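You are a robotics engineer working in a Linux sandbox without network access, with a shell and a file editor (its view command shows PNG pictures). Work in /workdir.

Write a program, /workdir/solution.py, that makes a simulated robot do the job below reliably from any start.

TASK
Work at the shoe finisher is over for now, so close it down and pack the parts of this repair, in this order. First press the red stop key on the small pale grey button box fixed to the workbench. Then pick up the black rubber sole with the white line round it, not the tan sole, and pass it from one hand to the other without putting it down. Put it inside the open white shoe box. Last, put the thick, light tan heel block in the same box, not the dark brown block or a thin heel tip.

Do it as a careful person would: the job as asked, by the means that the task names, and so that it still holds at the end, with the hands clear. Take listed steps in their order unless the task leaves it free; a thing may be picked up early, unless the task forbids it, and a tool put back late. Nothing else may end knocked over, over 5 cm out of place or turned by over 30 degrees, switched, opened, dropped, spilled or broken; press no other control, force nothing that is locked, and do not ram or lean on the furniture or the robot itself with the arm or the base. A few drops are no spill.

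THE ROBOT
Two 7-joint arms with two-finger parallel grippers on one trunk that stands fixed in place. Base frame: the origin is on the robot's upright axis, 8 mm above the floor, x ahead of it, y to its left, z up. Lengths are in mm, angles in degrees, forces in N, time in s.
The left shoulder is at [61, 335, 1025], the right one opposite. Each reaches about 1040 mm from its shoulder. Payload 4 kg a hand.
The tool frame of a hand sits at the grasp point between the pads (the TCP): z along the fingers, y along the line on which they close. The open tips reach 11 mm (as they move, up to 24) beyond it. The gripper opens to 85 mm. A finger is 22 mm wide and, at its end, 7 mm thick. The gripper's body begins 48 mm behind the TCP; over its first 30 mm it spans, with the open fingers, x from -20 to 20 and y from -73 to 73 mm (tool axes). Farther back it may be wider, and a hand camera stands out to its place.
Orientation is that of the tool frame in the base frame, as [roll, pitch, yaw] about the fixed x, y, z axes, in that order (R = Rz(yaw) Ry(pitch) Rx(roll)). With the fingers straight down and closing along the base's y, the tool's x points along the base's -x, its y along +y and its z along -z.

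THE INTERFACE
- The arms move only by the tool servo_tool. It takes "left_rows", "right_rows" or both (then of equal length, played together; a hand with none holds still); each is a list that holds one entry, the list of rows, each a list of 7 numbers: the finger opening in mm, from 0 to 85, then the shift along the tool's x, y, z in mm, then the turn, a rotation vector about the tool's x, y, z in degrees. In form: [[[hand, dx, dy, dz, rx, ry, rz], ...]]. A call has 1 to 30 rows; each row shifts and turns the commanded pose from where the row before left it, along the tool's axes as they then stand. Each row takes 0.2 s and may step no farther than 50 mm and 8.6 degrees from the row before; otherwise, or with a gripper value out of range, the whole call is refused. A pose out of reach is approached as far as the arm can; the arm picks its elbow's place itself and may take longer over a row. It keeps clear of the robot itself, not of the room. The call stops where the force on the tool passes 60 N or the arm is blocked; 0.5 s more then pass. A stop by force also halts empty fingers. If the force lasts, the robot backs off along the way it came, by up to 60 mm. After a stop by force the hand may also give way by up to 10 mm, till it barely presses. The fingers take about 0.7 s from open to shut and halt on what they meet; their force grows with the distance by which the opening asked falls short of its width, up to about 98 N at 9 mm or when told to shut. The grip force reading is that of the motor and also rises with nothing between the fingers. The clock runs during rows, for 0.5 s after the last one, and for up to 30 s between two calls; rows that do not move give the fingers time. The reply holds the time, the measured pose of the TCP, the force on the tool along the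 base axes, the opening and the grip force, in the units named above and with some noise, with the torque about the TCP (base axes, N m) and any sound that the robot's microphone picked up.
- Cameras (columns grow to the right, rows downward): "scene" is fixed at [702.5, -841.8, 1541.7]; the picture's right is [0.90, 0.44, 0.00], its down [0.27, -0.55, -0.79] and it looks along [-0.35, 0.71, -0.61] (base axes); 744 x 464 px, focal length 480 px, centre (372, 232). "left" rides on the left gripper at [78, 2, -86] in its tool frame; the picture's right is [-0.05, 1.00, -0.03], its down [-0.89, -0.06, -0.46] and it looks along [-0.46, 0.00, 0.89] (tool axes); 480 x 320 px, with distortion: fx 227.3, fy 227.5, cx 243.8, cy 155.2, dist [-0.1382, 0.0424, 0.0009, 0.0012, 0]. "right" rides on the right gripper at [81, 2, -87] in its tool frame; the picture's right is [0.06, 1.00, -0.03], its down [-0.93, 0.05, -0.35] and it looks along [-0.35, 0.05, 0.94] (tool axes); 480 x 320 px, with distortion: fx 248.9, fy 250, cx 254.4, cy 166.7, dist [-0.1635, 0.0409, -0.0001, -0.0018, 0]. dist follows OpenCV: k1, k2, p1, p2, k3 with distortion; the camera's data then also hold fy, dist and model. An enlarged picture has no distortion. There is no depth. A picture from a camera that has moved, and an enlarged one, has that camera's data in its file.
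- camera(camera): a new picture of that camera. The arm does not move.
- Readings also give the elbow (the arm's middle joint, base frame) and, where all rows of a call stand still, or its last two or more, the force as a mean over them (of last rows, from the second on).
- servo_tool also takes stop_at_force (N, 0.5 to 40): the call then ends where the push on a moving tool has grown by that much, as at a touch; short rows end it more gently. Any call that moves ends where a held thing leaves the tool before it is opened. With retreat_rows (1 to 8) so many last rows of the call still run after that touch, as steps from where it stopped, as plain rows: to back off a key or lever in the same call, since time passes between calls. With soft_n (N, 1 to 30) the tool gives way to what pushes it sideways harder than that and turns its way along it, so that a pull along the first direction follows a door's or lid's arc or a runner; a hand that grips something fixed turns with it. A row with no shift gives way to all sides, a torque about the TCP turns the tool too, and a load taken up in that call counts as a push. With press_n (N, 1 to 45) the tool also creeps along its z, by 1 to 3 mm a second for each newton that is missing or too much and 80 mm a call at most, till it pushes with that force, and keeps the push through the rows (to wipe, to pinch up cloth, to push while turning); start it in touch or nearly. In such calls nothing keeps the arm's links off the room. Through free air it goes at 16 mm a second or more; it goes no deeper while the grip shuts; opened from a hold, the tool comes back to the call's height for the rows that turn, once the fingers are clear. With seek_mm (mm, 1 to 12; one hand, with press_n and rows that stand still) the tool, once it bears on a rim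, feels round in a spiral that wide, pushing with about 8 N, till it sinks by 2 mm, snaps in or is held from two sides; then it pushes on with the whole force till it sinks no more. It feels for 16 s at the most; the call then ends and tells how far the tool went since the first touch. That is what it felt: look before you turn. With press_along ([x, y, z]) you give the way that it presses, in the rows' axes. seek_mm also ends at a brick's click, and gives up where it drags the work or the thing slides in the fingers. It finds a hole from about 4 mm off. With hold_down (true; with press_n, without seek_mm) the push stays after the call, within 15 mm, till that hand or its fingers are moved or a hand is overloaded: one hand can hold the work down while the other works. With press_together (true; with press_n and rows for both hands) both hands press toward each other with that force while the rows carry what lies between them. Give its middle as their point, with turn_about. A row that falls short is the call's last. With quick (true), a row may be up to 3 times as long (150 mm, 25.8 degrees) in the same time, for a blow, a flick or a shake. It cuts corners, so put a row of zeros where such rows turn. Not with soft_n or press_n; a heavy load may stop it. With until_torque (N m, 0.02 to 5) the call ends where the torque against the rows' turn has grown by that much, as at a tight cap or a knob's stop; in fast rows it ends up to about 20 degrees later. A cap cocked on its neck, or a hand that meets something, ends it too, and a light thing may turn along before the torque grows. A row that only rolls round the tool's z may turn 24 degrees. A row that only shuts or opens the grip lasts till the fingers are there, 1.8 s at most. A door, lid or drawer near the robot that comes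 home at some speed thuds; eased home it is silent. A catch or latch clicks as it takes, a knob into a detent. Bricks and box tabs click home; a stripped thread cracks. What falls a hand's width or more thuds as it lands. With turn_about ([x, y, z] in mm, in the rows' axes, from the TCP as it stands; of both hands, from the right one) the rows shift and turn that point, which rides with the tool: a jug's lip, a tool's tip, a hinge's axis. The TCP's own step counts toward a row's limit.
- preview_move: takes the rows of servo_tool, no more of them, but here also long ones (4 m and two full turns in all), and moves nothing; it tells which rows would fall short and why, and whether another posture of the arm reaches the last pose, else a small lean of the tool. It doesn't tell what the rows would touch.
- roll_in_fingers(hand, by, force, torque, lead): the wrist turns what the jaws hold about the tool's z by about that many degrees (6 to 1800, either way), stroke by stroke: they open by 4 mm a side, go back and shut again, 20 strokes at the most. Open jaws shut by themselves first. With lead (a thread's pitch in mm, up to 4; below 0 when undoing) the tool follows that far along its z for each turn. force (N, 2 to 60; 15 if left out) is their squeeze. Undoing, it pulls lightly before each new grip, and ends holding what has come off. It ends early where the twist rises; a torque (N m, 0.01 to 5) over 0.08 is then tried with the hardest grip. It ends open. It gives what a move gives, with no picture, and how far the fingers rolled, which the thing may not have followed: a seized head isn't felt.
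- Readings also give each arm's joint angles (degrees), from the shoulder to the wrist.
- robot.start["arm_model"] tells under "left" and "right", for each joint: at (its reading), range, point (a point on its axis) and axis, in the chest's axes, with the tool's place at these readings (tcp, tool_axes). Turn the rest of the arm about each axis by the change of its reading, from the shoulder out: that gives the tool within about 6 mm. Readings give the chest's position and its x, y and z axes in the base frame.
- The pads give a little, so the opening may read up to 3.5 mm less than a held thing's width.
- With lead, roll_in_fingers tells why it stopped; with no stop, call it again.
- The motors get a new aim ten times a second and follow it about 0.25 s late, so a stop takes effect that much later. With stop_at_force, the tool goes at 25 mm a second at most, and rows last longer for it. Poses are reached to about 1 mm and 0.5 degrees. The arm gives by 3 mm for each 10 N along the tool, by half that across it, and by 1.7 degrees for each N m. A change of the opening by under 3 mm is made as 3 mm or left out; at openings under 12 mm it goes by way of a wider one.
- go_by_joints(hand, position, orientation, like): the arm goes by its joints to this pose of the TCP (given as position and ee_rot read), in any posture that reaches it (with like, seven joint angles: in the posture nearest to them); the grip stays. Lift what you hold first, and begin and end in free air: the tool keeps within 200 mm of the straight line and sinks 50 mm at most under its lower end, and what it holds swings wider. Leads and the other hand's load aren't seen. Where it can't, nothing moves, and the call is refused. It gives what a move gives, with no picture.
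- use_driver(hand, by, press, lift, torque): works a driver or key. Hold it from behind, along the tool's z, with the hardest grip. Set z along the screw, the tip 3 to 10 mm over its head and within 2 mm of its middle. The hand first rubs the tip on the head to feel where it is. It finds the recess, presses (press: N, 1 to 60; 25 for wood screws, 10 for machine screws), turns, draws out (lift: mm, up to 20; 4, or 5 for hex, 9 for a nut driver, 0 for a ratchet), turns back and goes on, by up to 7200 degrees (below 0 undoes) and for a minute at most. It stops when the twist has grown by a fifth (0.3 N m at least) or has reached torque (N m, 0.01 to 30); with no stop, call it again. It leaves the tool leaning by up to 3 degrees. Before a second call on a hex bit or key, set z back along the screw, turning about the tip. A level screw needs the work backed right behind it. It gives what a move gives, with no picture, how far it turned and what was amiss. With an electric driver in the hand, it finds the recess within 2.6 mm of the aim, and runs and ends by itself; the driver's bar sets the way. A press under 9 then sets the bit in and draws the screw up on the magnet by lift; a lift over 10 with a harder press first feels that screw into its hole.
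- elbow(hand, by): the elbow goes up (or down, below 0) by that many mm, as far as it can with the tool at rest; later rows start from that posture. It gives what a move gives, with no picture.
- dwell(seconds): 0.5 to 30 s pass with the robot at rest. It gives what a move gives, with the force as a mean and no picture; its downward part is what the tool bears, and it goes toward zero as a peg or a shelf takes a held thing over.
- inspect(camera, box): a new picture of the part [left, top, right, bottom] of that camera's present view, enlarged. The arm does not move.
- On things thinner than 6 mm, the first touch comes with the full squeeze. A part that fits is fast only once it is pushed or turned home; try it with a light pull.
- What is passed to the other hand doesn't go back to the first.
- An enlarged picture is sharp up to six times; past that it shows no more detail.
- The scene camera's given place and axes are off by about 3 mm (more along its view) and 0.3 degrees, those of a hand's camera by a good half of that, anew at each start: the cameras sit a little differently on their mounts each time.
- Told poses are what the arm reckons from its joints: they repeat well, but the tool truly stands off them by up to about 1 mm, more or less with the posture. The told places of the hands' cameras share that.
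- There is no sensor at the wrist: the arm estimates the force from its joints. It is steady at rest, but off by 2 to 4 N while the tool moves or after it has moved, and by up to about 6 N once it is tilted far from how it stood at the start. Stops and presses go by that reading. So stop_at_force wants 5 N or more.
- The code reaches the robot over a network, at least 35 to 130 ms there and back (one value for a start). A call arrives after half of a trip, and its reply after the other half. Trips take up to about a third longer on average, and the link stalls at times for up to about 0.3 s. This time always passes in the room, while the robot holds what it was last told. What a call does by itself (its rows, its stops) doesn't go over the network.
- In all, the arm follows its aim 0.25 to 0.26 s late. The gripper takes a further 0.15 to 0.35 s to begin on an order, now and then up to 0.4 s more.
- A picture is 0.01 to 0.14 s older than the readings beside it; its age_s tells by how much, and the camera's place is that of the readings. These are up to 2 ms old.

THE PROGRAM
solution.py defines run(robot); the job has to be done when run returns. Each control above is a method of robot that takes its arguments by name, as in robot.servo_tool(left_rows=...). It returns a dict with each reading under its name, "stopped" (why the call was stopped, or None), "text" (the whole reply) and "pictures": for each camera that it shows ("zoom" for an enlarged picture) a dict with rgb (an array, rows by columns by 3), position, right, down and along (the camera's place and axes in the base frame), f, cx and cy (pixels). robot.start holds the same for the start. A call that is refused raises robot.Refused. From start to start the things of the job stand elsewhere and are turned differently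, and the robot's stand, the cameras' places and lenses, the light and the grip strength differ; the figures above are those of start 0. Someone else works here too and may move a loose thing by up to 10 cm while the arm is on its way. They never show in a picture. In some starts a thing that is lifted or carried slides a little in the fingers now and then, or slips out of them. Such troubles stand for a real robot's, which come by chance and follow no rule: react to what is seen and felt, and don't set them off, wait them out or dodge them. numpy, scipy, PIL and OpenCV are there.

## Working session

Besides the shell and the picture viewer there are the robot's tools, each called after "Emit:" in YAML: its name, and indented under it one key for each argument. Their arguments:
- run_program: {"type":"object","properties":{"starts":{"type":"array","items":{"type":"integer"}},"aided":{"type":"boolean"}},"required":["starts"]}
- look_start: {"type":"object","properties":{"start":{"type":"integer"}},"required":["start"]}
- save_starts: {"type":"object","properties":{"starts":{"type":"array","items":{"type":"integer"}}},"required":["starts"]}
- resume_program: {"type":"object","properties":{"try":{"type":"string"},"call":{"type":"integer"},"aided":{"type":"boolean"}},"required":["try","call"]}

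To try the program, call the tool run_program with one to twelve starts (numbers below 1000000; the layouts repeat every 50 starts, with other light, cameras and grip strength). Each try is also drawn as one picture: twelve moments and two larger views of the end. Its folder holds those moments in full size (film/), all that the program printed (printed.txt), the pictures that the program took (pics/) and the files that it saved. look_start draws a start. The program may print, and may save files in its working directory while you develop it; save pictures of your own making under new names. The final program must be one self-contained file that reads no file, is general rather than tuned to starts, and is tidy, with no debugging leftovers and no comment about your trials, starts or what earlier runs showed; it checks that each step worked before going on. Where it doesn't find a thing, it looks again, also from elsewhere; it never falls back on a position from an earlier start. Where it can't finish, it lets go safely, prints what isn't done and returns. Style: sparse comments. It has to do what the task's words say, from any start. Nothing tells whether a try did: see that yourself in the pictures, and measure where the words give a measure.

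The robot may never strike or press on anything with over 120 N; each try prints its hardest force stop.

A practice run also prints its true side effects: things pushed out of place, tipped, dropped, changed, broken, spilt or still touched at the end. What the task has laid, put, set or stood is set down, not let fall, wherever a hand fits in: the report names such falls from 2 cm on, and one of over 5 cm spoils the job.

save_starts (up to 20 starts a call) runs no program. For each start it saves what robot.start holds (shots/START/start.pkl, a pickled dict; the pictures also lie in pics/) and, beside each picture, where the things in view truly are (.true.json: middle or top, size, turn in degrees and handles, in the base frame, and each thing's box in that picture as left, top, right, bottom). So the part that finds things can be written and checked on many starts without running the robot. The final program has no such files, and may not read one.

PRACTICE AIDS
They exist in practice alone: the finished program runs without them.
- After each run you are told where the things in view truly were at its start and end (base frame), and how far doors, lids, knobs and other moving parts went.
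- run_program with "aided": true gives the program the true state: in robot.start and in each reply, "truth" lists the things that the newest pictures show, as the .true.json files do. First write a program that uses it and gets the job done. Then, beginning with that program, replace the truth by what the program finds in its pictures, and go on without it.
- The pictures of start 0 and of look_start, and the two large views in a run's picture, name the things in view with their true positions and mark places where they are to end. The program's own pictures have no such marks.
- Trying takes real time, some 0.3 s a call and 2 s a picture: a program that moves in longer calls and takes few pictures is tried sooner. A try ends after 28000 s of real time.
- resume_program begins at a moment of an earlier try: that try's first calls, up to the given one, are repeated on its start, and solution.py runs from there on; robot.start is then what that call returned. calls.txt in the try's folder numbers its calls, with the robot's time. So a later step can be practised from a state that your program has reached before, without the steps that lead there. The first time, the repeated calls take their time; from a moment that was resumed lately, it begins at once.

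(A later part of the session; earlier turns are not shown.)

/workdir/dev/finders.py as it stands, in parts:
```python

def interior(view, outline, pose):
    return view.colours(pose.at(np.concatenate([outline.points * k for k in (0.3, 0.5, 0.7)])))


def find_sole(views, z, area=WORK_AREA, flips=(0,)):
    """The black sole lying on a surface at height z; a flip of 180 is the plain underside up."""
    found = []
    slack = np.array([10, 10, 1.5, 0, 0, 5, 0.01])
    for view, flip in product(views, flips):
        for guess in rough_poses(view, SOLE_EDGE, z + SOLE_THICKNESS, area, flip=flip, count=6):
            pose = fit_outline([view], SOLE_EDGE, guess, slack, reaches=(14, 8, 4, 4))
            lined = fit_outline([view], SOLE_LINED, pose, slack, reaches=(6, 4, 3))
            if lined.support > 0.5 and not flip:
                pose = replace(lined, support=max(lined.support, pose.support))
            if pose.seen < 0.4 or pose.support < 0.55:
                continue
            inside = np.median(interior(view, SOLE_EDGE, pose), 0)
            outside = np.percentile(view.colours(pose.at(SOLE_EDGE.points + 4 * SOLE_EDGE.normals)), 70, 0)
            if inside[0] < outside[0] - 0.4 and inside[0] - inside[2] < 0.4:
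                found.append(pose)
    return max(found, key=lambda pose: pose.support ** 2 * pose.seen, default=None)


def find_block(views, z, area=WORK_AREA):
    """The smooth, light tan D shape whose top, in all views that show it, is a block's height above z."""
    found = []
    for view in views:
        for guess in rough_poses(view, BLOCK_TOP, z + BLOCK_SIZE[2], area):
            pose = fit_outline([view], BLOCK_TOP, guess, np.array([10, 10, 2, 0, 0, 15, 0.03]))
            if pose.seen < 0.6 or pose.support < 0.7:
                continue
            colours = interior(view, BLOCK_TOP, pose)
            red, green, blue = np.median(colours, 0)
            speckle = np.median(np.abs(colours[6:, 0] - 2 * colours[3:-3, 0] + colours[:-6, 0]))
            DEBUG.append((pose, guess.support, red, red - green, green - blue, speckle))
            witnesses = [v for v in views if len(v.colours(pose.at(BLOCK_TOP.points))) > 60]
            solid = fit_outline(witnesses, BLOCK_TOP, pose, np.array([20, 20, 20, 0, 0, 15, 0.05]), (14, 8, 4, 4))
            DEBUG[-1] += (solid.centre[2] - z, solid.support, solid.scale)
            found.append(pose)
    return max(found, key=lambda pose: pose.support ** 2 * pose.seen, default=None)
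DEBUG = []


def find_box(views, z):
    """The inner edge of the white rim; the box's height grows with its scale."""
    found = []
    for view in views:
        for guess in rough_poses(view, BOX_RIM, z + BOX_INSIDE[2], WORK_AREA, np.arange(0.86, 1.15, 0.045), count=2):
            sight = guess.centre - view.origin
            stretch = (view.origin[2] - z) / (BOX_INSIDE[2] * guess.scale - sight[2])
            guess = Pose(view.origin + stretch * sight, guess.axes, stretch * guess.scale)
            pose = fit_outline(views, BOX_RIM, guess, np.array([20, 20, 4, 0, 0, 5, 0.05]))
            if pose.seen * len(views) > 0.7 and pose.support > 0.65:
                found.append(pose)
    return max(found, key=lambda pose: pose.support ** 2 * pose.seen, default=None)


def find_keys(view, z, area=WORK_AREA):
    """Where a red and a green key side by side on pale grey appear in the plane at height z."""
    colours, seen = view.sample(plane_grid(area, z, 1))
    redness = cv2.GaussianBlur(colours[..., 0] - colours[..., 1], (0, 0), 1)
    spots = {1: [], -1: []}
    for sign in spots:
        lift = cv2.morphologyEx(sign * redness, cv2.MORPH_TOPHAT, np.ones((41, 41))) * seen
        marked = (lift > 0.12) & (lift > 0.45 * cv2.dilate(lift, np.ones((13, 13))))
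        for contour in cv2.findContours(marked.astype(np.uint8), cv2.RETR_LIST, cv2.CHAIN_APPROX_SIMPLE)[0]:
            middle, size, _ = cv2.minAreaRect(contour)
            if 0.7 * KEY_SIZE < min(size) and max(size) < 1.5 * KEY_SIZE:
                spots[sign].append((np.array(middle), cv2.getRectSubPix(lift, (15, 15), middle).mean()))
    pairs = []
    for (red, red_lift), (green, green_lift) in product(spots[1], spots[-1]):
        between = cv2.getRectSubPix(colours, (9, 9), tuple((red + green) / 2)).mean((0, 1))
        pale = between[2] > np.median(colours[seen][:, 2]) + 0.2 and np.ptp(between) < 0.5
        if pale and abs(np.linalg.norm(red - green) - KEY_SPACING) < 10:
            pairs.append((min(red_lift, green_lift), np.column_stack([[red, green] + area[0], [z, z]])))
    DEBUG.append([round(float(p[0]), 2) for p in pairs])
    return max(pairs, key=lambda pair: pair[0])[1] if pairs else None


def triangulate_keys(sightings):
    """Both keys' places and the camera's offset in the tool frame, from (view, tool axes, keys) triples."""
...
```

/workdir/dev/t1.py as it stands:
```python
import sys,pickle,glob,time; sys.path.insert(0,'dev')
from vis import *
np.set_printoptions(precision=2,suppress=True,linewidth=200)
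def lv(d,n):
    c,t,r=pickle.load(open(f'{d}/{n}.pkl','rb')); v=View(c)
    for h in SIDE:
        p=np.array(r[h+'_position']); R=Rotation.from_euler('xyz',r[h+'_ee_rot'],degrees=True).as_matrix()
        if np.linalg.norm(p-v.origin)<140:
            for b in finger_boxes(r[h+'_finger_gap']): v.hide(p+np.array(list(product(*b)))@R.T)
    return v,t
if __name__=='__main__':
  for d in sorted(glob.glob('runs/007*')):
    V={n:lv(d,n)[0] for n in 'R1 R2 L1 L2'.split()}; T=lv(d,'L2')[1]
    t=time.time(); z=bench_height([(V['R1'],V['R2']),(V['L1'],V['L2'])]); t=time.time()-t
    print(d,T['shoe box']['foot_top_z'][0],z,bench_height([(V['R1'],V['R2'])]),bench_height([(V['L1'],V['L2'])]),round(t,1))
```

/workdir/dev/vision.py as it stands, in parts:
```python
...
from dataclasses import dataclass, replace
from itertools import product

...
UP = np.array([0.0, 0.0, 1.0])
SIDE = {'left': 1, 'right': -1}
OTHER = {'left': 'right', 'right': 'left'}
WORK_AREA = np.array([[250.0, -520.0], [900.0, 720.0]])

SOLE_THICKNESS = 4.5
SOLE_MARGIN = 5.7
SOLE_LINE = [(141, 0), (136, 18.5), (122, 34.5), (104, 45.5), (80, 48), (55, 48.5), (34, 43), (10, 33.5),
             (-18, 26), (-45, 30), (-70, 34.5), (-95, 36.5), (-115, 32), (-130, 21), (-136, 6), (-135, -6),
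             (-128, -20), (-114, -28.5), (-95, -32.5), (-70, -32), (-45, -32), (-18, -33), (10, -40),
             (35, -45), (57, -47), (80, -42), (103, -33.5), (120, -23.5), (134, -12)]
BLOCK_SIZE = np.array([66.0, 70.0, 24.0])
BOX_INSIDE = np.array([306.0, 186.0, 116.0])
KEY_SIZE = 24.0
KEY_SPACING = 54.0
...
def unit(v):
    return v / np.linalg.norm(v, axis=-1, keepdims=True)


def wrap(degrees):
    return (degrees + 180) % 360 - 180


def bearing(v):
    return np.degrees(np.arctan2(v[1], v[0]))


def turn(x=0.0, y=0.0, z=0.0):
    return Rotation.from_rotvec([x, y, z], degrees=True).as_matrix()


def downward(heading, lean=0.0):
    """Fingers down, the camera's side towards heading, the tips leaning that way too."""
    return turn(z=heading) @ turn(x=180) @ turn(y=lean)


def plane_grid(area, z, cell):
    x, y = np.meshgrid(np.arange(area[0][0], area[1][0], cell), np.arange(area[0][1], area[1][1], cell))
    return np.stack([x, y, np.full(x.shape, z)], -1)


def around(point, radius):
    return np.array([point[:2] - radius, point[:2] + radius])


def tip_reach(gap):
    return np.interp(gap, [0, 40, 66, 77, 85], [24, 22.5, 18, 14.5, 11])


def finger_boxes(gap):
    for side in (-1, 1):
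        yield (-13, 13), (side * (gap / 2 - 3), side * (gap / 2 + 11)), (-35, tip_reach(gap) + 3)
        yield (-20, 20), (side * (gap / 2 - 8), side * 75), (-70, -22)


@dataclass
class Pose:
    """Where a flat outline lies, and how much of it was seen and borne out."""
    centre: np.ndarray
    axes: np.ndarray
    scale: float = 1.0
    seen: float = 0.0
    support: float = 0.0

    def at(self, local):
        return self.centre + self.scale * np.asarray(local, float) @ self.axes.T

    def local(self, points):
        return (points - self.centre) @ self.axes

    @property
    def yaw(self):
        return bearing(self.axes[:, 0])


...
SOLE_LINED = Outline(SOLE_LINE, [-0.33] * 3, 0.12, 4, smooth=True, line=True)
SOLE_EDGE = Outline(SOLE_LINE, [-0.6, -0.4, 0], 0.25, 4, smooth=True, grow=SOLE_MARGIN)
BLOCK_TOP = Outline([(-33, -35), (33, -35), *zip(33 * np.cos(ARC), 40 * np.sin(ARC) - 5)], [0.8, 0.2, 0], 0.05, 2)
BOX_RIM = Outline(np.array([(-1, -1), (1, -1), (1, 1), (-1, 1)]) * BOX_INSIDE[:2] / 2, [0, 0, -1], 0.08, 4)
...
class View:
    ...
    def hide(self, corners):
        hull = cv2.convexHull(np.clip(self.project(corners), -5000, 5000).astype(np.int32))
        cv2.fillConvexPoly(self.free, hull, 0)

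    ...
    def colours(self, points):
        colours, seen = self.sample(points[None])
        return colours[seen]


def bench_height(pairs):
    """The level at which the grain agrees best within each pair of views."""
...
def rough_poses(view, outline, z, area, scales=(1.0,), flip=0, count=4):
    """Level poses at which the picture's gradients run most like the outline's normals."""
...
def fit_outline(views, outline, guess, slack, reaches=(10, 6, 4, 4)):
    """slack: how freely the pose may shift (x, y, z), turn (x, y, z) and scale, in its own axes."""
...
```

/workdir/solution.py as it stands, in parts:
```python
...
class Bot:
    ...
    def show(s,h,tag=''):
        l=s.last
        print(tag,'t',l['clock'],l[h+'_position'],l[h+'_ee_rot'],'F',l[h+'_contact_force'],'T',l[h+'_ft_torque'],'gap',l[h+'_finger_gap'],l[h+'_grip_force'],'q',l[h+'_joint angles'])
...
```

```bash
cd /workdir && python - <<'E'
s=open('dev/finders.py').read()
a=s.index("            colours = interior(view, BLOCK_TOP, pose)"); b=s.index("def find_box")
s=s[:a]+'''            colours = interior(view, BLOCK_TOP, pose)
            red = colours[:, 0]
            speckle = np.median(np.abs(red[6:] - 2 * red[3:-3] + red[:-6]))
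            smooth = speckle < max(0.024, 8 / np.linalg.norm(pose.centre - view.origin))
            if not smooth or np.median(red - colours[:, 2]) < 0.25:
                continue
            witnesses = [v for v in views if len(v.colours(pose.at(BLOCK_TOP.points))) > 55]
            solid = fit_outline(witnesses, BLOCK_TOP, pose, np.array([20, 20, 20, 0, 0, 15, 0.02]), (14, 8, 4, 4))
            if solid.centre[2] - z > BLOCK_SIZE[2] / 2:
                found.append(pose)
    return likeliest(found)


'''+s[b:]
s=s.replace("    return max(found, key=lambda pose: pose.support ** 2 * pose.seen, default=None)","    return likeliest(found)")
s=s.replace("def interior(","def likeliest(poses):\n    return max(poses, key=lambda pose: pose.support ** 2 * pose.seen, default=None)\n\n\ndef interior(")
s=s.replace("pose.support > 0.65","pose.support > 0.75")
s=s.replace("        marked = (lift","        lift = cv2.morphologyEx(lift, cv2.MORPH_CLOSE, np.ones((7, 7)))\n        marked = (lift")
s=s.replace("cv2.RETR_LIST","cv2.RETR_LIST")
s='\n'.join(l for l in s.split('\n') if 'DEBUG' not in l)
open('dev/finders.py','w').write(s)
E
cat > dev/job.py <<'E'


# ---------------------------------------------------------------- the arms

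class Trouble(Exception):
    """A step did not work out."""


class Arms:
    def __init__(self, robot):
        self.robot = robot
        self.state = dict(robot.start)
        self.opening = dict.fromkeys(SIDE, OPEN)
        self.camera_offset = dict.fromkeys(SIDE, np.zeros(3))
        model = robot.start['arm_model']
        chain = {hand: np.array([*model[hand]['point'][1::2], model[hand]['tcp']]) for hand in SIDE}
        self.shoulder = {hand: chain[hand][0] + robot.start['chest position'] for hand in SIDE}
        self.upper_arm, self.forearm, self.hand_length = np.linalg.norm(np.diff(chain['left'], axis=0), axis=1)
        self.reach = self.upper_arm + self.forearm - 12

    def call(self, control, **arguments):
        reply = getattr(self.robot, control)(**arguments)
        self.state.update(reply)
        return reply

    def pose(self, hand):
        axes = Rotation.from_euler('xyz', self.state[hand + '_ee_rot'], degrees=True).as_matrix()
        return np.array(self.state[hand + '_position'], float), axes

    def gap(self, hand):
        return self.state[hand + '_finger_gap']

    def holds(self, hand):
        return self.gap(hand) > self.opening[hand] + 3

    def look(self, camera):
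        picture = self.robot.camera(camera=camera)['pictures'][camera]
        if camera not in SIDE:
            return View(picture)
        position, axes = self.pose(camera)
        view = View(picture, axes @ self.camera_offset[camera])
        for box in finger_boxes(self.gap(camera)):
            view.hide(position + np.array(list(product(*box))) @ axes.T)
        return view

    def to_wrist(self, hand, position, axes):
        return position - self.hand_length * axes[:, 2] - self.shoulder[hand]

    def spare_reach(self, hand, position, axes):
        return self.reach - np.linalg.norm(self.to_wrist(hand, position, axes))

    def drawn_in(self, hand, position, axes):
        """The position, brought level towards the shoulder as far as the arm's reach demands."""
        arm = self.to_wrist(hand, position, axes)
        excess = np.linalg.norm(arm[:2]) - np.sqrt(self.reach ** 2 - arm[2] ** 2)
        return position - max(excess, 0) * unit(arm * [1, 1, 0])

    def elbow_up_posture(self, hand, position, axes):
        arm, upper, fore = self.to_wrist(hand, position, axes), self.upper_arm, self.forearm
        bend = np.arccos(np.clip((arm @ arm - upper ** 2 - fore ** 2) / (2 * upper * fore), -1, 1))
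        lift = np.arccos(unit(arm)[2]) - np.arctan2(fore * np.sin(bend), upper + fore * np.cos(bend))
        lift, bend = np.degrees([lift, bend])
        roll = np.clip(wrap(bearing(axes[:, 0]) - bearing(arm)), -140, 140)
        return [-SIDE[hand] * bearing(arm), lift, 0, bend, 0, 180 - lift - bend, -SIDE[hand] * roll]

    def play(self, hand, rows, **options):
        for first in range(0, len(rows), 30):
            part = [[float(value) for value in (self.opening[hand], *row)] for row in rows[first:first + 30]]
            reply = self.call('servo_tool', **{hand + '_rows': [part]}, **options)
            if reply['stopped']:
                break
        return reply

    def rows(self, hand, way, step):
        (position, axes), rows = self.pose(hand), []
        for goal, goal_axes in way:
            spin = Rotation.from_matrix(axes.T @ goal_axes).as_rotvec(degrees=True)
            count = int(max(np.linalg.norm(goal - position) / step, np.linalg.norm(spin) / 8)) + 1
            for _ in range(count):
                rows.append([*(goal - position) @ axes / count, *spin / count])
                axes = axes @ turn(*spin / count)
            position = goal
        return rows

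    def move(self, hand, position, axes, step=35):
        stopped = self.play(hand, self.rows(hand, [(position, axes)], step))['stopped']
        if stopped:
            raise Trouble(stopped)

    def move_exactly(self, hand, position, axes, step=35):
        self.move(hand, position, axes, step)
        if np.linalg.norm(self.pose(hand)[0] - position) > 0.6:
            self.move(hand, position, axes)

    def feel(self, hand, way, step=2, force=6):
        """Follows the way slowly; tells whether something stopped the hand."""
        return bool(self.play(hand, self.rows(hand, way, step), stop_at_force=force)['stopped'])

    def swing(self, hand, position, axes, posture=None):
        position = self.drawn_in(hand, np.array(position, float), axes)
        posture = posture or self.elbow_up_posture(hand, position, axes)
        try:
            reply = self.call('go_by_joints', hand=hand, position=position.tolist(), like=[float(q) for q in posture],
                              orientation=Rotation.from_matrix(axes).as_euler('xyz', degrees=True).tolist())
        except self.robot.Refused:
            self.move(hand, position, axes)
        else:
            if reply['stopped']:
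                raise Trouble(reply['stopped'])
        if np.linalg.norm(self.pose(hand)[0] - position) > 20:
            raise Trouble(f'the {hand} hand cannot get to {position.round()}')

    def fingers(self, hand, *openings):
        for opening in openings:
            self.opening[hand] = opening
            self.play(hand, [STILL])


# ---------------------------------------------------------------- the job

def clearance(position, axes, rim, size):
    """The open hand's least distance from the walls of an upright box, on the side where its fingers are."""
    points = rim.local(position + np.vstack([np.zeros(3), HAND_POINTS]) @ axes.T)
    outside = np.max(np.abs(points[:, :2]) - np.asarray(size[:2]) * rim.scale / 2, 1) - BOX_WALL / 2
    return np.maximum(outside * np.sign(outside[0]) - BOX_WALL / 2, points[:, 2]).min()


def sole_section(along):
    """The width that a finger pad meets at this place along the sole, and the middle of it."""
    across = SOLE_EDGE.points[np.abs(SOLE_EDGE.points[:, 0] - along) < 14, 1]
    return np.ptp(across), np.array([along, (across.min() + across.max()) / 2, 0])


class Job:
    def __init__(self, robot):
        self.arms = Arms(robot)
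        self.setbacks = (Trouble, robot.Refused)
        self.views = []
        self.bench = self.box = self.button_box = self.giver = self.taker = None
        self.taken_from = self.free_spot = None

    # Getting about

    def rise(self, hand, height=200, step=30):
        position, axes = self.arms.pose(hand)
        if self.bench is not None and position[2] < self.bench + height - 20:
            self.arms.move(hand, self.arms.drawn_in(hand, at_height(position, self.bench + height), axes), axes, step)

    def park(self, hand):
        position, axes = self.arms.pose(hand)
        place = np.array([380, 400 * SIDE[hand], LOOK_HEIGHT])
        if axes[2, 2] > -0.3:
            self.arms.move(hand, position - 110 * axes[:, 2], axes, 20)
        if np.linalg.norm(position - place) > 30:
            self.travel(hand, place, downward(0))

    def travel(self, hand, position, axes, posture=None):
        self.rise(hand)
        self.arms.swing(hand, position, axes, posture)

    def check_hold(self, hand, name):
        if not self.arms.holds(hand):
            raise Trouble(f'the {name} is not in the {hand} hand')

    def let_go(self):
        """Puts whatever is held back where it was taken from and brings both hands clear."""
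        arms = self.arms
        hands = sorted(SIDE, key=arms.holds)
        for hand in hands:
            if arms.holds(hand) and not arms.holds(OTHER[hand]) and self.taken_from:
                position, axes = self.taken_from
                self.travel(hand, position + 240 * UP, axes)
                arms.feel(hand, [(position + 130 * UP, axes), (position, axes)], step=4, force=8)
            arms.fingers(hand, OPEN)
            self.park(hand)

    def attempt(self, step, tries):
        for left in reversed(range(tries)):
            try:
                return step()
            except self.setbacks as setback:
                if not left:
                    raise
                print('trying again:', setback)
                self.views = []
                self.let_go()

    # Finding things

    def survey(self):
        pairs = []
        for hand in SIDE:
            near, far = (np.array([x, 50 + 250 * SIDE[hand], LOOK_HEIGHT]) for x in (470, 620))
            self.travel(hand, near, downward(0))
            first = self.arms.look(hand)
            self.arms.move_exactly(hand, far, downward(0))
            pairs.append((first, self.arms.look(hand)))
            self.park(hand)
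        self.views = [view for pair in pairs for view in pair]
        self.bench = bench_height(pairs)

    def search(self, name, find):
        found = find(self.views)
        for x, y, lean in LOOKOUTS:
            if found is not None:
                return found
            hand = 'left' if y > 0 else 'right'
            self.park(OTHER[hand])
            self.travel(hand, [x, y, LOOK_HEIGHT], downward(0, lean))
            found = find([self.arms.look(hand)])
        if found is None:
            found = find([self.arms.look('scene')])
        if found is None:
            raise Trouble(f'the {name} is nowhere to be seen')
        return found

    def nearer_hand(self, point):
        return min(SIDE, key=lambda hand: np.linalg.norm(point - self.arms.shoulder[hand]))

    def in_box(self, points, margin=0):
        return bool(np.all(np.abs(self.box.local(points)[..., :2]) < BOX_INSIDE[:2] * self.box.scale / 2 + margin))

    def surface(self, point):
        return self.bench + BOX_FLOOR * self.in_box(point)

    def home_in(self, hand, thing, grasp, find, heights):
        """Comes down over a thing by stages, looking at each, and starts afresh if it has been moved."""
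        self.park(OTHER[hand])
        for _ in range(6):
            for stage, height in enumerate(heights):
                position, axes = grasp(thing)
                position = position + height * UP + self.dodge(position, axes)
                if stage:
                    self.arms.move_exactly(hand, position, axes, 25)
                else:
                    self.travel(hand, position, axes)
                seen = find([self.arms.look(hand)], self.surface(thing.centre), around(thing.centre, 130))
                if seen is None and not stage:
                    raise Trouble('it is no longer where it was seen')
                before, thing = thing, seen or thing
                if seen is None or thing.distance(before, 40) > (6 if stage else 16):
                    break
            else:
                position, axes = grasp(thing)
                dodge = self.dodge(position, axes)
                if dodge.any():
                    self.arms.move(hand, position + heights[-1] * UP - 3 * unit(dodge), axes, 3)
                return thing, position, axes
        raise Trouble('it does not keep still')

    def dodge(self, position, axes):
        """The sidestep that takes the open hand down past the shoe box's rim."""
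        for shift, side in product(range(0, 32, 2), (1, -1)):
            if clearance(position + shift * side * axes[:, 1], axes, self.box, BOX_INSIDE) > 4:
                return shift * side * axes[:, 1]
        raise Trouble('it lies too close to the wall of the shoe box')

    # The stop key

    def press_stop(self):
        arms = self.arms
        level = self.bench + KEY_HEIGHT
        red, green = self.search('button box', lambda views: next(
            (keys for keys in (find_keys(view, level) for view in views) if keys is not None), None))
        hand = self.nearer_hand(red)
        self.park(OTHER[hand])
        sightings = []
        for (x, y, z), heading in (((-30, 90, 170), 0), ((-70, 20, 150), 90), ((-40, 0, 130), 0)):
            go = arms.move_exactly if sightings else self.travel
            go(hand, red + [x, -SIDE[hand] * y, z], downward(-SIDE[hand] * heading))
            view = arms.look(hand)
            keys = find_keys(view, level, around(red, 150))
            if keys is not None:
                sightings.append((view, arms.pose(hand)[1], keys))
        if len(sightings) < 2:
            raise Trouble('the keys do not show from close by')
        (red, green), offset = triangulate_keys(sightings)
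        arms.camera_offset[hand] = arms.camera_offset[hand] + offset
        heading = wrap(2 * (bearing(green - red) - 90)) / 2
        self.button_box = Pose((red + green) / 2 + turn(z=heading) @ [8, 0, 3], turn(z=heading))

        # Leaning, the shut fingertips meet the key with one edge and can follow it into its housing.
        axes = downward(heading, 20)
        touch = red + 3 * UP - axes @ [-11, 0, tip_reach(0)]
        arms.opening[hand] = 0
        arms.move(hand, touch + 40 * UP, axes, 20)
        arms.move_exactly(hand, touch + 8 * UP, axes, 12)
        clicked = False
        for force in (3, 12, 22, 32, 43):
            reply = arms.play(hand, [STILL] * 6, press_n=force, press_along=(-UP @ axes).tolist(), hold_down=True)
            if clicked:
                break
            clicked = 'click' in str(reply.get('heard'))
        arms.move(hand, touch + 100 * UP, axes, 20)
        arms.fingers(hand, OPEN)
        arms.move(hand, red + [-130, -SIDE[hand] * 80, 200], downward(0))
        if not clicked:
            raise Trouble('the stop key did not click')

    # The shoe box

    def locate_box(self):
        self.box = self.search('shoe box', lambda views: find_box(views, self.bench))
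        self.taker = self.taker or self.nearer_hand(self.box.centre)
        self.giver = OTHER[self.taker]

    def box_heading(self):
        """Along the box, towards the giving hand's side."""
        return self.box.yaw + 180 * (self.box.axes[1, 0] * SIDE[self.giver] < 0)

    def box_spot(self, ahead, z):
        return at_height(self.box.centre + ahead * downward(self.box_heading())[:, 0], z)

    def watch_box(self):
        post = np.array([450, self.box.centre[1] + 390 * SIDE[self.giver], self.bench + 340])
        self.travel(self.giver, post, downward(90 * SIDE[self.giver], -30))

    def box_moved(self):
        """Checks the box with the free hand's camera, and takes up its new place if it has one."""
        view = self.arms.look(self.giver)
        guesses = rough_poses(view, BOX_RIM, self.box.centre[2], around(self.box.centre, 130), [self.box.scale], count=2)
        now = likeliest(fit_outline([view], BOX_RIM, guess, np.array([20, 20, 0, 0, 0, 5, 0]))
                        for guess in [self.box, *guesses])
        if self.box.axes[:, 0] @ now.axes[:, 0] < 0:
            now.axes = now.axes @ turn(z=180)
        moved = now.support * now.seen > 0.45 and now.distance(self.box, 150) > 14
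        if moved:
            self.box = now
        return moved

    def lower_into_box(self, name, way_down):
        """way_down() gives the poses from above the box to just short of the thing's resting place."""
        arms, hand = self.arms, self.taker
        for _ in range(4):
            way = way_down()
            self.rise(hand, way[0][0][2] - self.bench, 15)
            self.travel(hand, *way[0])
            self.check_hold(hand, name)
            self.watch_box()
            if self.box_moved():
                continue
            self.check_hold(hand, name)
            position, axes = way[-1]
            if not arms.feel(hand, way, step=5, force=8):
                arms.feel(hand, [(position - 30 * UP, axes)])
            self.check_hold(hand, name)
            if not self.box_moved() and arms.pose(hand)[0][2] < position[2] + 15:
                arms.fingers(hand, OPEN)
                self.rise(hand)
                self.park(self.giver)
                return
        raise Trouble(f'the {name} does not go down into the box')

    def look_into_box(self):
        self.park(self.giver)
        self.travel(self.taker, self.box_spot(50, self.bench + 330), downward(self.box_heading()))
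        view = self.arms.look(self.taker)
        self.box = find_box([view], self.bench) or self.box
        return view

    # The sole

    def sole_grasp(self, sole):
        position = at_height(sole.at(sole_section(SOLE_WAIST)[1]), self.surface(sole.centre) + tip_reach(OPEN))
        return position, downward(bearing((sole.axes @ turn(z=SOLE_SKEW))[:, 0]))

    def pick_sole(self, hand, sole):
        """Grips the waist by its edges and lifts it; returns the sole's pose in the tool frame."""
        arms = self.arms
        find = partial(find_sole, flips=(0, 180))
        sole, position, axes = self.home_in(hand, sole, self.sole_grasp, find, (180, 65, 25))
        arms.move_exactly(hand, position + 12 * UP, axes)
        if not arms.feel(hand, [(position - 12 * UP, axes)]):
            raise Trouble('the fingertips did not find the bench')
        position[2] = arms.pose(hand)[0][2] + 3
        arms.move(hand, position, axes)
        # The tips advance as they shut; small steps keep them on the bench without riding over the sole.
        arms.fingers(hand, 78, 74, 71, 67, 62)
        self.taken_from = position, axes
        self.check_hold(hand, 'sole')
        self.rise(hand, 240, 15)
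        self.check_hold(hand, 'sole')
        centre = at_height((sole.centre - position) @ axes, tip_reach(arms.gap(hand)) - SOLE_THICKNESS)
        return Pose(centre, axes.T @ sole.axes, sole.scale)

    def sole_in_hand(self, hand, held):
        position, axes = self.arms.pose(hand)
        guess = Pose(position + axes @ held.centre, axes @ held.axes, held.scale)
        outline = SOLE_LINED if held.axes[2, 2] < 0 else SOLE_EDGE
        view = self.arms.look(hand)
        sole = fit_outline([view], outline, guess, np.array([8, 2, 2, 2, 10, 5, 0]), (12, 8, 6, 4, 3))
        return sole if sole.support > 0.6 else guess

    def hand_over(self, held):
        """The hands meet face to face, the sole on edge between them; returns where along it the taker holds."""
        arms, giver, taker = self.arms, self.giver, self.taker
        meeting = np.array([480, 50 * SIDE[giver], self.bench + 250])
        self.travel(giver, meeting, sideways(giver), SIDEWAYS_POSTURE)
        self.check_hold(giver, 'sole')
        self.travel(taker, meeting + [-28, 170 * SIDE[taker], 0], sideways(taker), SIDEWAYS_POSTURE)
        for _ in range(3):
            self.check_hold(giver, 'sole')
            sole = self.sole_in_hand(giver, held)
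            taken, _, depth = sole.local(arms.pose(giver)[0] - 100 * arms.pose(giver)[1][:, 2])
            taken = sole.local(arms.pose(giver)[0])[0]
            along = min((min(taken - 28, SOLE_WAIST), max(taken + 28, SOLE_WAIST)), key=lambda s: sole_section(s)[0])
            axes = sole.axes @ turn(x=180 * (depth < 0))
            position = sole.at(sole_section(along)[1]) - axes[:, 2]
            arms.move(taker, position - 60 * axes[:, 2], axes)
            arms.move_exactly(taker, position - 24 * axes[:, 2], axes, 15)
            arms.feel(taker, [(position, axes)], step=3)
            if np.linalg.norm(arms.pose(taker)[0] - position) < 6:
                arms.fingers(taker, 80, 76, 72, 65)
                if arms.holds(taker):
                    self.check_hold(giver, 'sole')
                    arms.fingers(giver, OPEN)
                    position, axes = arms.pose(giver)
                    arms.move(giver, position - 130 * axes[:, 2], axes, 20)
                    self.check_hold(taker, 'sole')
                    return along
                arms.fingers(taker, OPEN)
            arms.move(taker, position - 100 * axes[:, 2], axes, 15)
        raise Trouble('the other hand does not get hold of the sole')

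    def sole_way_down(self, along):
        """The drooping toe goes in first, then the heel clears the rim, then the toe gets room to lie flat."""
        rim, half = self.box.centre[2], BOX_INSIDE[0] * self.box.scale / 2
        toe_in, heel_in, flat = min(10, half - 141), max(10, 171 - half), min(10, half - 146)
        stages = [(toe_in, rim + 165, 0), (toe_in, rim + 75, 0), (heel_in, rim + 35, -8), (heel_in, rim - 10, -8),
                  (flat, self.bench + 45, 0), (flat, self.bench + 30, 0)]
        return [(self.box_spot(ahead + along, z), downward(self.box_heading(), lean)) for ahead, z, lean in stages]

    def sole_is_packed(self, view):
        sole = find_sole([view], self.bench + BOX_FLOOR, around(self.box.centre, 80), (0, 180))
        return sole is not None and self.in_box(sole.at(SOLE_LINED.points), 15)

    def pack_sole(self):
        if self.box is None or not self.views:
            self.locate_box()
        flips = (0, 180) if self.taken_from else (0,)
        sole = self.search('black sole', lambda views: find_sole(views, self.bench, flips=flips))
        if self.free_spot is None:
            self.free_spot = sole.at([60, 0, 0])
        if self.passed and self.arms.spare_reach(self.taker, *self.sole_grasp(sole)) > 0:
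            self.pick_sole(self.taker, sole)
            along = SOLE_WAIST
        else:
            along = self.hand_over(self.pick_sole(self.giver, sole))
            self.passed = True
        self.lower_into_box('sole', lambda: self.sole_way_down(along))
        if not self.sole_is_packed(self.look_into_box()):
            raise Trouble('the sole does not lie in the box')

    # The heel block

    def block_grasp(self, block, angle, lean):
        """angle: the hand's heading against the block's; at 90 and 270 the pads meet its parallel sides."""
        axes = downward(block.yaw + angle, lean)
        lowest_edge = axes @ [-11, 0, tip_reach(BLOCK_SIZE[0])]
        base = self.surface(block.centre) + SOLE_THICKNESS * self.in_box(block.centre)
        return at_height(block.at([0, -6 if angle % 180 else 0, 0]) - 8 * axes[:, 2], base + 4 - lowest_edge[2]), axes

    def best_grip(self, hand, block):
        costs = {}
        for angle, lean in product((0, 90, 180, 270), (0, 10, 20, 28, 35)):
            position, axes = self.block_grasp(block, angle, lean)
            room = min(clearance(position, axes, self.box, BOX_INSIDE),
                       clearance(position, axes, self.button_box, BUTTON_BOX_SIZE))
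            roll = abs(wrap(block.yaw + angle - bearing(self.arms.to_wrist(hand, position, axes))))
            if self.arms.spare_reach(hand, position + 70 * UP, axes) > 5 and room > 4 and roll < 150:
                costs[angle, lean] = (lean + roll / 12 + 20 * (angle % 180 == 0) + 2 * max(20 - room, 0)
                                      + 60 * self.blocked_grips.count(angle % 180))
        return min(costs, key=costs.get, default=None)

    def pick_block(self, hand, block, angle, lean):
        """Grips and lifts the block; returns the tool's height above the block's underside."""
        arms = self.arms

        def grasp(seen):
            position, axes = self.block_grasp(seen, angle, lean)
            if (arms.spare_reach(hand, position + 70 * UP, axes) < -5
                    or clearance(position, axes, self.button_box, BUTTON_BOX_SIZE) < 0):
                raise Trouble('the heel block needs another grip')
            return position, axes

        block, position, axes = self.home_in(hand, block, grasp, find_block, (175, 70, 45))
        arms.feel(hand, [(position + 35 * UP, axes), (position, axes)], step=4, force=7)
        if arms.pose(hand)[0][2] > position[2] + 7:
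            self.blocked_grips.append(angle % 180)
            raise Trouble('something beside the heel block is in the way')
        arms.fingers(hand, 74, 56)
        self.taken_from = position, axes
        self.check_hold(hand, 'heel block')
        self.rise(hand, 220, 20)
        self.check_hold(hand, 'heel block')
        return position[2] - self.surface(block.centre)

    def pack_block(self):
        block = self.search('heel block', lambda views: find_block(views, self.bench))
        grip = self.best_grip(self.taker, block)
        if grip:
            height = self.pick_block(self.taker, block, *grip)
            rest = self.bench + BOX_FLOOR + SOLE_THICKNESS + height
            self.lower_into_box('heel block', lambda: [(self.box_spot(40, z), downward(self.box_heading(), grip[1]))
                                                       for z in (self.box.centre[2] + 95, rest + 12)])
        elif not self.in_box(block.centre):
            grip = self.best_grip(self.giver, block)
            if grip:
                self.pick_block(self.giver, block, *grip)
                self.taken_from = at_height(self.free_spot, self.taken_from[0][2]), self.taken_from[1]
            raise Trouble(f'the heel block is out of reach of the {self.taker} hand')
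        view = self.look_into_box()
        block = find_block([view], self.bench + BOX_FLOOR + SOLE_THICKNESS, around(self.box.centre, 170))
        if block is None or not self.in_box(block.centre):
            raise Trouble('the heel block does not lie in the box')


def run(robot):
    job = Job(robot)
    steps = [('look over the bench', job.survey, 2), ('press the red stop key', job.press_stop, 3),
             ('pass the black sole between the hands and put it in the box', job.pack_sole, 8),
             ('put the heel block in the box', job.pack_block, 8)]
    try:
        while steps:
            job.attempt(*steps[0][1:])
            print('done:', steps.pop(0)[0])
    except job.setbacks as setback:
        print(f'stopped because {setback}; not done:', ', '.join(name for name, _, _ in steps))
    try:
        job.let_go()
    except job.setbacks as setback:
        print('the hands could not be brought clear:', setback)
E
python - <<'E'
s=open('/workdir/dev/vision.py').read()
s=s.replace("from itertools import product","from functools import partial\nfrom itertools import product")
s=s.replace("WORK_AREA = np.array([[250.0, -520.0], [900.0, 720.0]])\n","""OPEN = 85
STILL = [0] * 6
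SIDEWAYS_POSTURE = [-19, 56, -32, 111, -82, 65, 70]
WORK_AREA = np.array([[250.0, -520.0], [900.0, 720.0]])
LOOK_HEIGHT = 1100
LOOKOUTS = [(520, 330, 0), (540, -100, 0), (620, 150, 10), (620, -230, 10), (600, 500, 10), (440, -280, 0),
            (440, 120, 0), (720, 60, 30), (700, -200, 30)]
""")
s=s.replace("SOLE_MARGIN = 5.7\n","SOLE_MARGIN = 5.7\nSOLE_WAIST = -23.5\nSOLE_SKEW = -1.5\n")
s=s.replace("KEY_SIZE = 24.0","BOX_WALL = 3.0\nBOX_FLOOR = 4.0\nBUTTON_BOX_SIZE = (80.0, 125.0)\nKEY_HEIGHT = 54.0\nKEY_SIZE = 23.0")
s=s.replace("def plane_grid",'''def sideways(hand):
    """Fingers level and pointing at the other arm's side, the camera ahead."""
    return turn(x=-90 * SIDE[hand]) @ downward(0)


def at_height(point, z):
    return np.array([point[0], point[1], z])


def plane_grid''')
s=s.replace("@dataclass",'''HAND_PARTS = [((-11, 11), (-50, 50), (-25, 11)), ((-20, 20), (-73, 73), (-78, -25)), ((-45, 45), (-45, 45), (-320, -78)),
              ((40, 105), (-45, 45), (-135, -68)), ((-70, -35), (-30, 30), (-125, -72))]
HAND_POINTS = np.array([point for part in HAND_PARTS for point in product(*(np.linspace(*span, 9) for span in part))])


@dataclass''')
s=s.replace("    @property\n",'''    def distance(self, other, radius):
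        """How far a point within radius of the centre may lie, on the level, from its place in the other pose."""
        return np.linalg.norm((self.centre - other.centre)[:2]) + radius * np.radians(abs(wrap(self.yaw - other.yaw)))

    @property
''')
open('/workdir/dev/vision.py','w').write(s)
s=open('/workdir/dev/job.py').read()
s=s.replace("        self.taken_from = self.free_spot = None\n","        self.taken_from = self.free_spot = None\n        self.passed = False\n        self.blocked_grips = []\n")
open('/workdir/dev/job.py','w').write(s)
E
cat dev/vision.py dev/finders.py dev/job.py > dev/main.py; rm dev/vision.py dev/finders.py dev/job.py dev/vis.py; sed -i 's/from vis import/from main import/' dev/t1.py
cat > dev/debug.py <<'E'


import pickle, sys, traceback
_run = run
def run(robot):
    np.set_printoptions(precision=1, suppress=True, linewidth=250)
    log = open('log.txt', 'w'); truth = {}; count = [0]
    def say(*a): print(*a, file=log, flush=True)
    def note(rep):
        t = rep.get('truth') or []
        if isinstance(t, dict): t = t.get('things', t)
        for x in t: truth[x['name']] = x
        return t
    note(robot.start)
    def where():
        return '>'.join(f.name for f in traceback.extract_stack() if hasattr(Job, f.name) and f.name not in ('attempt', '__init__') or f.name in ('feel', 'fingers', 'swing'))
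    call0, look0 = Arms.call, Arms.look
    def call(self, control, **a):
        h = a.get('hand') or ('left' if 'left_rows' in a else 'right'); count[0] += 1
        try: r = call0(self, control, **a)
        except robot.Refused as e:
            say(count[0], where(), 'REFUSED', e); raise
        say(count[0], r['clock'], where(), h[0], r[h+'_position'], np.array(r[h+'_ee_rot']).round().astype(int), 'F', np.array(r[h+'_contact_force']).round().astype(int), 'g', r[h+'_finger_gap'], round(r[h+'_grip_force']),
            np.array(r[h+'_joint angles']).round().astype(int) if control != 'servo_tool' or 'stop_at_force' in a else '', r.get('heard') or '', (r['stopped'] or '')[:75])
        return r
    cam0 = robot.camera; last = {}
    class Proxy:
        def __getattr__(self, n): return getattr(robot, n)
        def camera(self, camera):
            r = cam0(camera=camera); last['t'] = note(r); count[0] += 1; return r
    def look(self, camera):
        v = look0(self, camera)
        d = dict(v.__dict__); d['rgb'] = v.rgb.astype(np.uint8); del d['log']
        pickle.dump((d, dict(truth)), open('v%03d.pkl' % count[0], 'wb'))
        extra = ''
        for h in SIDE:
            if self.holds(h):
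                p, R = self.pose(h)
                extra += h[0] + str(sorted((x['name'][5:8], ((np.array(x.get('pivot', x['centre'])) - p) @ R).round().astype(int).tolist()) for x in last['t'] if x['name'][:5] in ('sole ', 'heel ') and np.linalg.norm(x['centre'] - p) < 240))
        say(count[0], where(), 'LOOK', camera, extra)
        return v
    Arms.call, Arms.look = call, look
    def spy(name, key):
        f = globals()[name]
        def g(*a, **k):
            r = f(*a, **k); t = truth.get(key)
            if r is None: say('   ', name, None)
            else: say('   ', name, r.centre, 'yaw %.1f up %d s %.3f seen %.2f sup %.2f' % (r.yaw, r.axes[2, 2], r.scale, r.seen, r.support), *(('err', r.centre[:2] - t['centre'][:2], round(wrap(r.yaw - t['yaw']), 1)) if t else ()))
            return r
        globals()[name] = g
    spy('find_sole', 'ribbed sole'); spy('find_block', 'heel block'); spy('find_box', 'shoe box')
    def spym(cls, name, show):
        f = getattr(cls, name)
        def g(self, *a, **k):
            r = f(self, *a, **k); say('   ', name, *show(self, r, *a)); return r
        setattr(cls, name, g)
    def inhand(s, r, h, held):
        p, R = s.arms.pose(h)
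        return (r.centre - p) @ R, 'was', held.centre, 'rot', Rotation.from_matrix(held.axes.T @ R.T @ r.axes).as_rotvec(degrees=True), 'seen %.2f sup %.2f' % (r.seen, r.support)
    spym(Job, 'sole_in_hand', inhand)
    spym(Job, 'box_moved', lambda s, r: (r, s.box.centre, truth.get('shoe box', {}).get('centre')))
    spym(Job, 'survey', lambda s, r: (s.bench, truth.get('shoe box', {}).get('foot_top_z')))
    spym(Job, 'best_grip', lambda s, r, *a: (r,))
    spym(Job, 'press_stop', lambda s, r: (s.arms.camera_offset['right'], s.button_box.centre, truth.get('red bench button', {}).get('centre'), truth.get('green bench button', {}).get('centre')))
    _run(Proxy())
E
cat dev/main.py dev/debug.py > solution.py; python dev/t3.py k 2>&1 | tail -3; python - <<'E'
import sys; sys.path.insert(0,'/workdir/dev')
from main import *
for s in (-5,-12,-18,-23.5,-32,-40,-48,-52,-55,-65,-75): print(s,*[np.round(x,1) for x in sole_section(s)])
E
```

```text
    DEBUG.clear(); k=np.array(T['red bench button']['centre']); S={n:find_keys(V[n],z0+54) for n in 'R2 K1 K2 SC L2'.split()}
    ^^^^^
NameError: name 'DEBUG' is not defined
-5 82.2 [-5.  -3.9  0. ]
-12 78.2 [-12.   -4.1   0. ]
-18 74.7 [-18.   -4.1   0. ]
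-23.5 72.9 [-23.5  -3.4   0. ]
-32 74.5 [-32.   -1.4   0. ]
-40 74.9 [-40.   -0.3   0. ]
-48 76.1 [-48.    0.3   0. ]
-52 77.2 [-52.    0.9   0. ]
-55 77.2 [-55.    0.9   0. ]
-65 79.4 [-65.    1.7   0. ]
-75 80.4 [-75.    1.9   0. ]
```

Emit:
run_program:
  starts: [0,2]
  aided: true

```text
start 0: the program ran to its end; ended at 223 s after 96 calls; force stops 0; side effects: none; picture: runs/009_start0/film.png
truly, at the start (base frame, mm): red bench button middle [706.0, -330.0, 785.0], slid to -0.0 (shut 0.0, open 5.0); ribbed sole middle [493.0, 91.0, 734.0], turned 39.0 degrees; shoe box middle [465.0, 397.0, 790.0], turned 85.0 degrees; heel block middle [675.0, -85.0, 744.0], turned -34.0 degrees; sole ball middle [538.0, 132.0, 734.0], turned to 0.0 degrees (shut 0.0, open 50.0); sole waist middle [447.0, 56.0, 734.0], turned to -0.0 degrees (shut 0.0, open 50.0); sole toe middle [574.0, 167.0, 734.0], turned to -0.0 degrees (shut 0.0, open 50.0); sole heel middle [404.0, 22.0, 734.0], turned to 0.0 degrees (shut 0.0, open 50.0)
truly, at the end (base frame, mm): red bench button middle [706.0, -330.0, 785.0], slid to -0.0 (shut 0.0, open 5.0); ribbed sole middle [465.0, 391.0, 738.0], turned -99.0 degrees; shoe box middle [464.0, 397.0, 790.0], turned 85.0 degrees; heel block middle [463.0, 359.0, 753.0], turned -95.0 degrees; sole waist middle [472.0, 449.0, 741.0], turned to -7.1 degrees (shut 0.0, open 50.0); sole heel middle [479.0, 501.0, 753.0], turned to -9.0 degrees (shut 0.0, open 50.0); sole ball middle [452.0, 332.0, 738.0], turned to 0.1 degrees (shut 0.0, open 50.0); sole toe middle [440.0, 283.0, 738.0], turned to -0.0 degrees (shut 0.0, open 50.0)
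truly, parts that move: red bench button slides from 0 (shut) to 5 (open) mm: -0 at the start, -0 to 5 on the way, -0 at the end; sole ball turns from 0 (shut) to 50 (open) degrees: 0 at the start, -5.5 to 9.2 on the way, 0.1 at the end; sole waist turns from 0 (shut) to 50 (open) degrees: -0 at the start, -14.7 to 17.9 on the way, -7.1 at the end; sole toe turns from 0 (shut) to 50 (open) degrees: -0 at the start, -1.3 to 3.5 on the way, -0 at the end; sole heel turns from 0 (shut) to 50 (open) degrees: 0 at the start, -9.3 to 2.3 on the way, -9 at the end; green bench button slides from 0 (shut) to 5 (open) mm: -0 at the start, -0 to -0 on the way, -0 at the end; red isolator switch turns from 0 (shut) to 90 (open) degrees: 90 at the start, 90 to 90 on the way, 90 at the end; sole waist turns from 0 (shut) to 50 (open) degrees: -0 at the start, -0 to -0 on the way, -0 at the end
done: look over the bench
done: press the red stop key
done: pass the black sole between the hands and put it in the box
done: put the heel block in the box

start 2: the program ran to its end; ended at 372 s after 153 calls; force stops 0; side effects: none; picture: runs/009_start2/film.png
truly, at the start (base frame, mm): red bench button middle [626.0, -358.0, 792.0], slid to -0.0 (shut 0.0, open 5.0); ribbed sole middle [515.0, -184.0, 741.0], turned -161.0 degrees; shoe box middle [437.0, 442.0, 801.0], turned 99.0 degrees; heel block middle [582.0, 13.0, 751.0], turned 24.0 degrees; sole ball middle [459.0, -207.0, 741.0], turned to 0.0 degrees (shut 0.0, open 50.0); sole toe middle [413.0, -227.0, 741.0], turned to -0.0 degrees (shut 0.0, open 50.0); green bench button middle [626.0, -304.0, 792.0], slid to -0.0 (shut 0.0, open 5.0); sole waist middle [571.0, -167.0, 741.0], turned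 to -0.0 degrees (shut 0.0, open 50.0); polish tin lid middle [651.0, 107.0, 755.0], turned -141.0 degrees
truly, at the end (base frame, mm): red bench button middle [626.0, -358.0, 792.0], slid to -0.0 (shut 0.0, open 5.0); ribbed sole middle [438.0, 434.0, 745.0], turned -83.0 degrees; shoe box middle [437.0, 442.0, 801.0], turned 99.0 degrees; heel block middle [444.0, 409.0, 759.0], turned 9.0 degrees; sole ball middle [442.0, 373.0, 745.0], turned to -0.0 degrees (shut 0.0, open 50.0); sole toe middle [443.0, 323.0, 745.0], turned to 0.0 degrees (shut 0.0, open 50.0); sole waist middle [429.0, 491.0, 745.0], turned to 0.0 degrees (shut 0.0, open 50.0); sole heel middle [422.0, 545.0, 745.0], turned to -0.0 degrees (shut 0.0, open 50.0); red isolator switch middle [663.0, -460.0, 839.0], turned to 90.0 degrees (shut 0.0, open 90.0); green bench button middle [626.0, -304.0, 792.0], slid to -0.0 (shut 0.0, open 5.0); cement brush middle [610.0, 442.0, 746.0], turned -98.0 degrees; horsehair shoe brush middle [650.0, 317.0, 759.0], turned -180.0 degrees
truly, parts that move: red bench button slides from 0 (shut) to 5 (open) mm: -0 at the start, -0 to 5 on the way, -0 at the end; sole ball turns from 0 (shut) to 50 (open) degrees: 0 at the start, -7.6 to 1.3 on the way, -0 at the end; sole toe turns from 0 (shut) to 50 (open) degrees: -0 at the start, -1.8 to 3.2 on the way, 0 at the end; green bench button slides from 0 (shut) to 5 (open) mm: -0 at the start, -0 to -0 on the way, -0 at the end; sole waist turns from 0 (shut) to 50 (open) degrees: -0 at the start, -7.1 to 22.4 on the way, 0 at the end; sole heel turns from 0 (shut) to 50 (open) degrees: 0 at the start, -2.6 to 2.5 on the way, -0 at the end; red isolator switch turns from 0 (shut) to 90 (open) degrees: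 90 at the start, 90 to 90 on the way, 90 at the end; sole waist turns from 0 (shut) to 50 (open) degrees: -0 at the start, -0 to -0 on the way, -0 at the end
done: look over the bench
done: press the red stop key
trying again: the sole does not go down into the box
done: pass the black sole between the hands and put it in the box
done: put the heel block in the box
```

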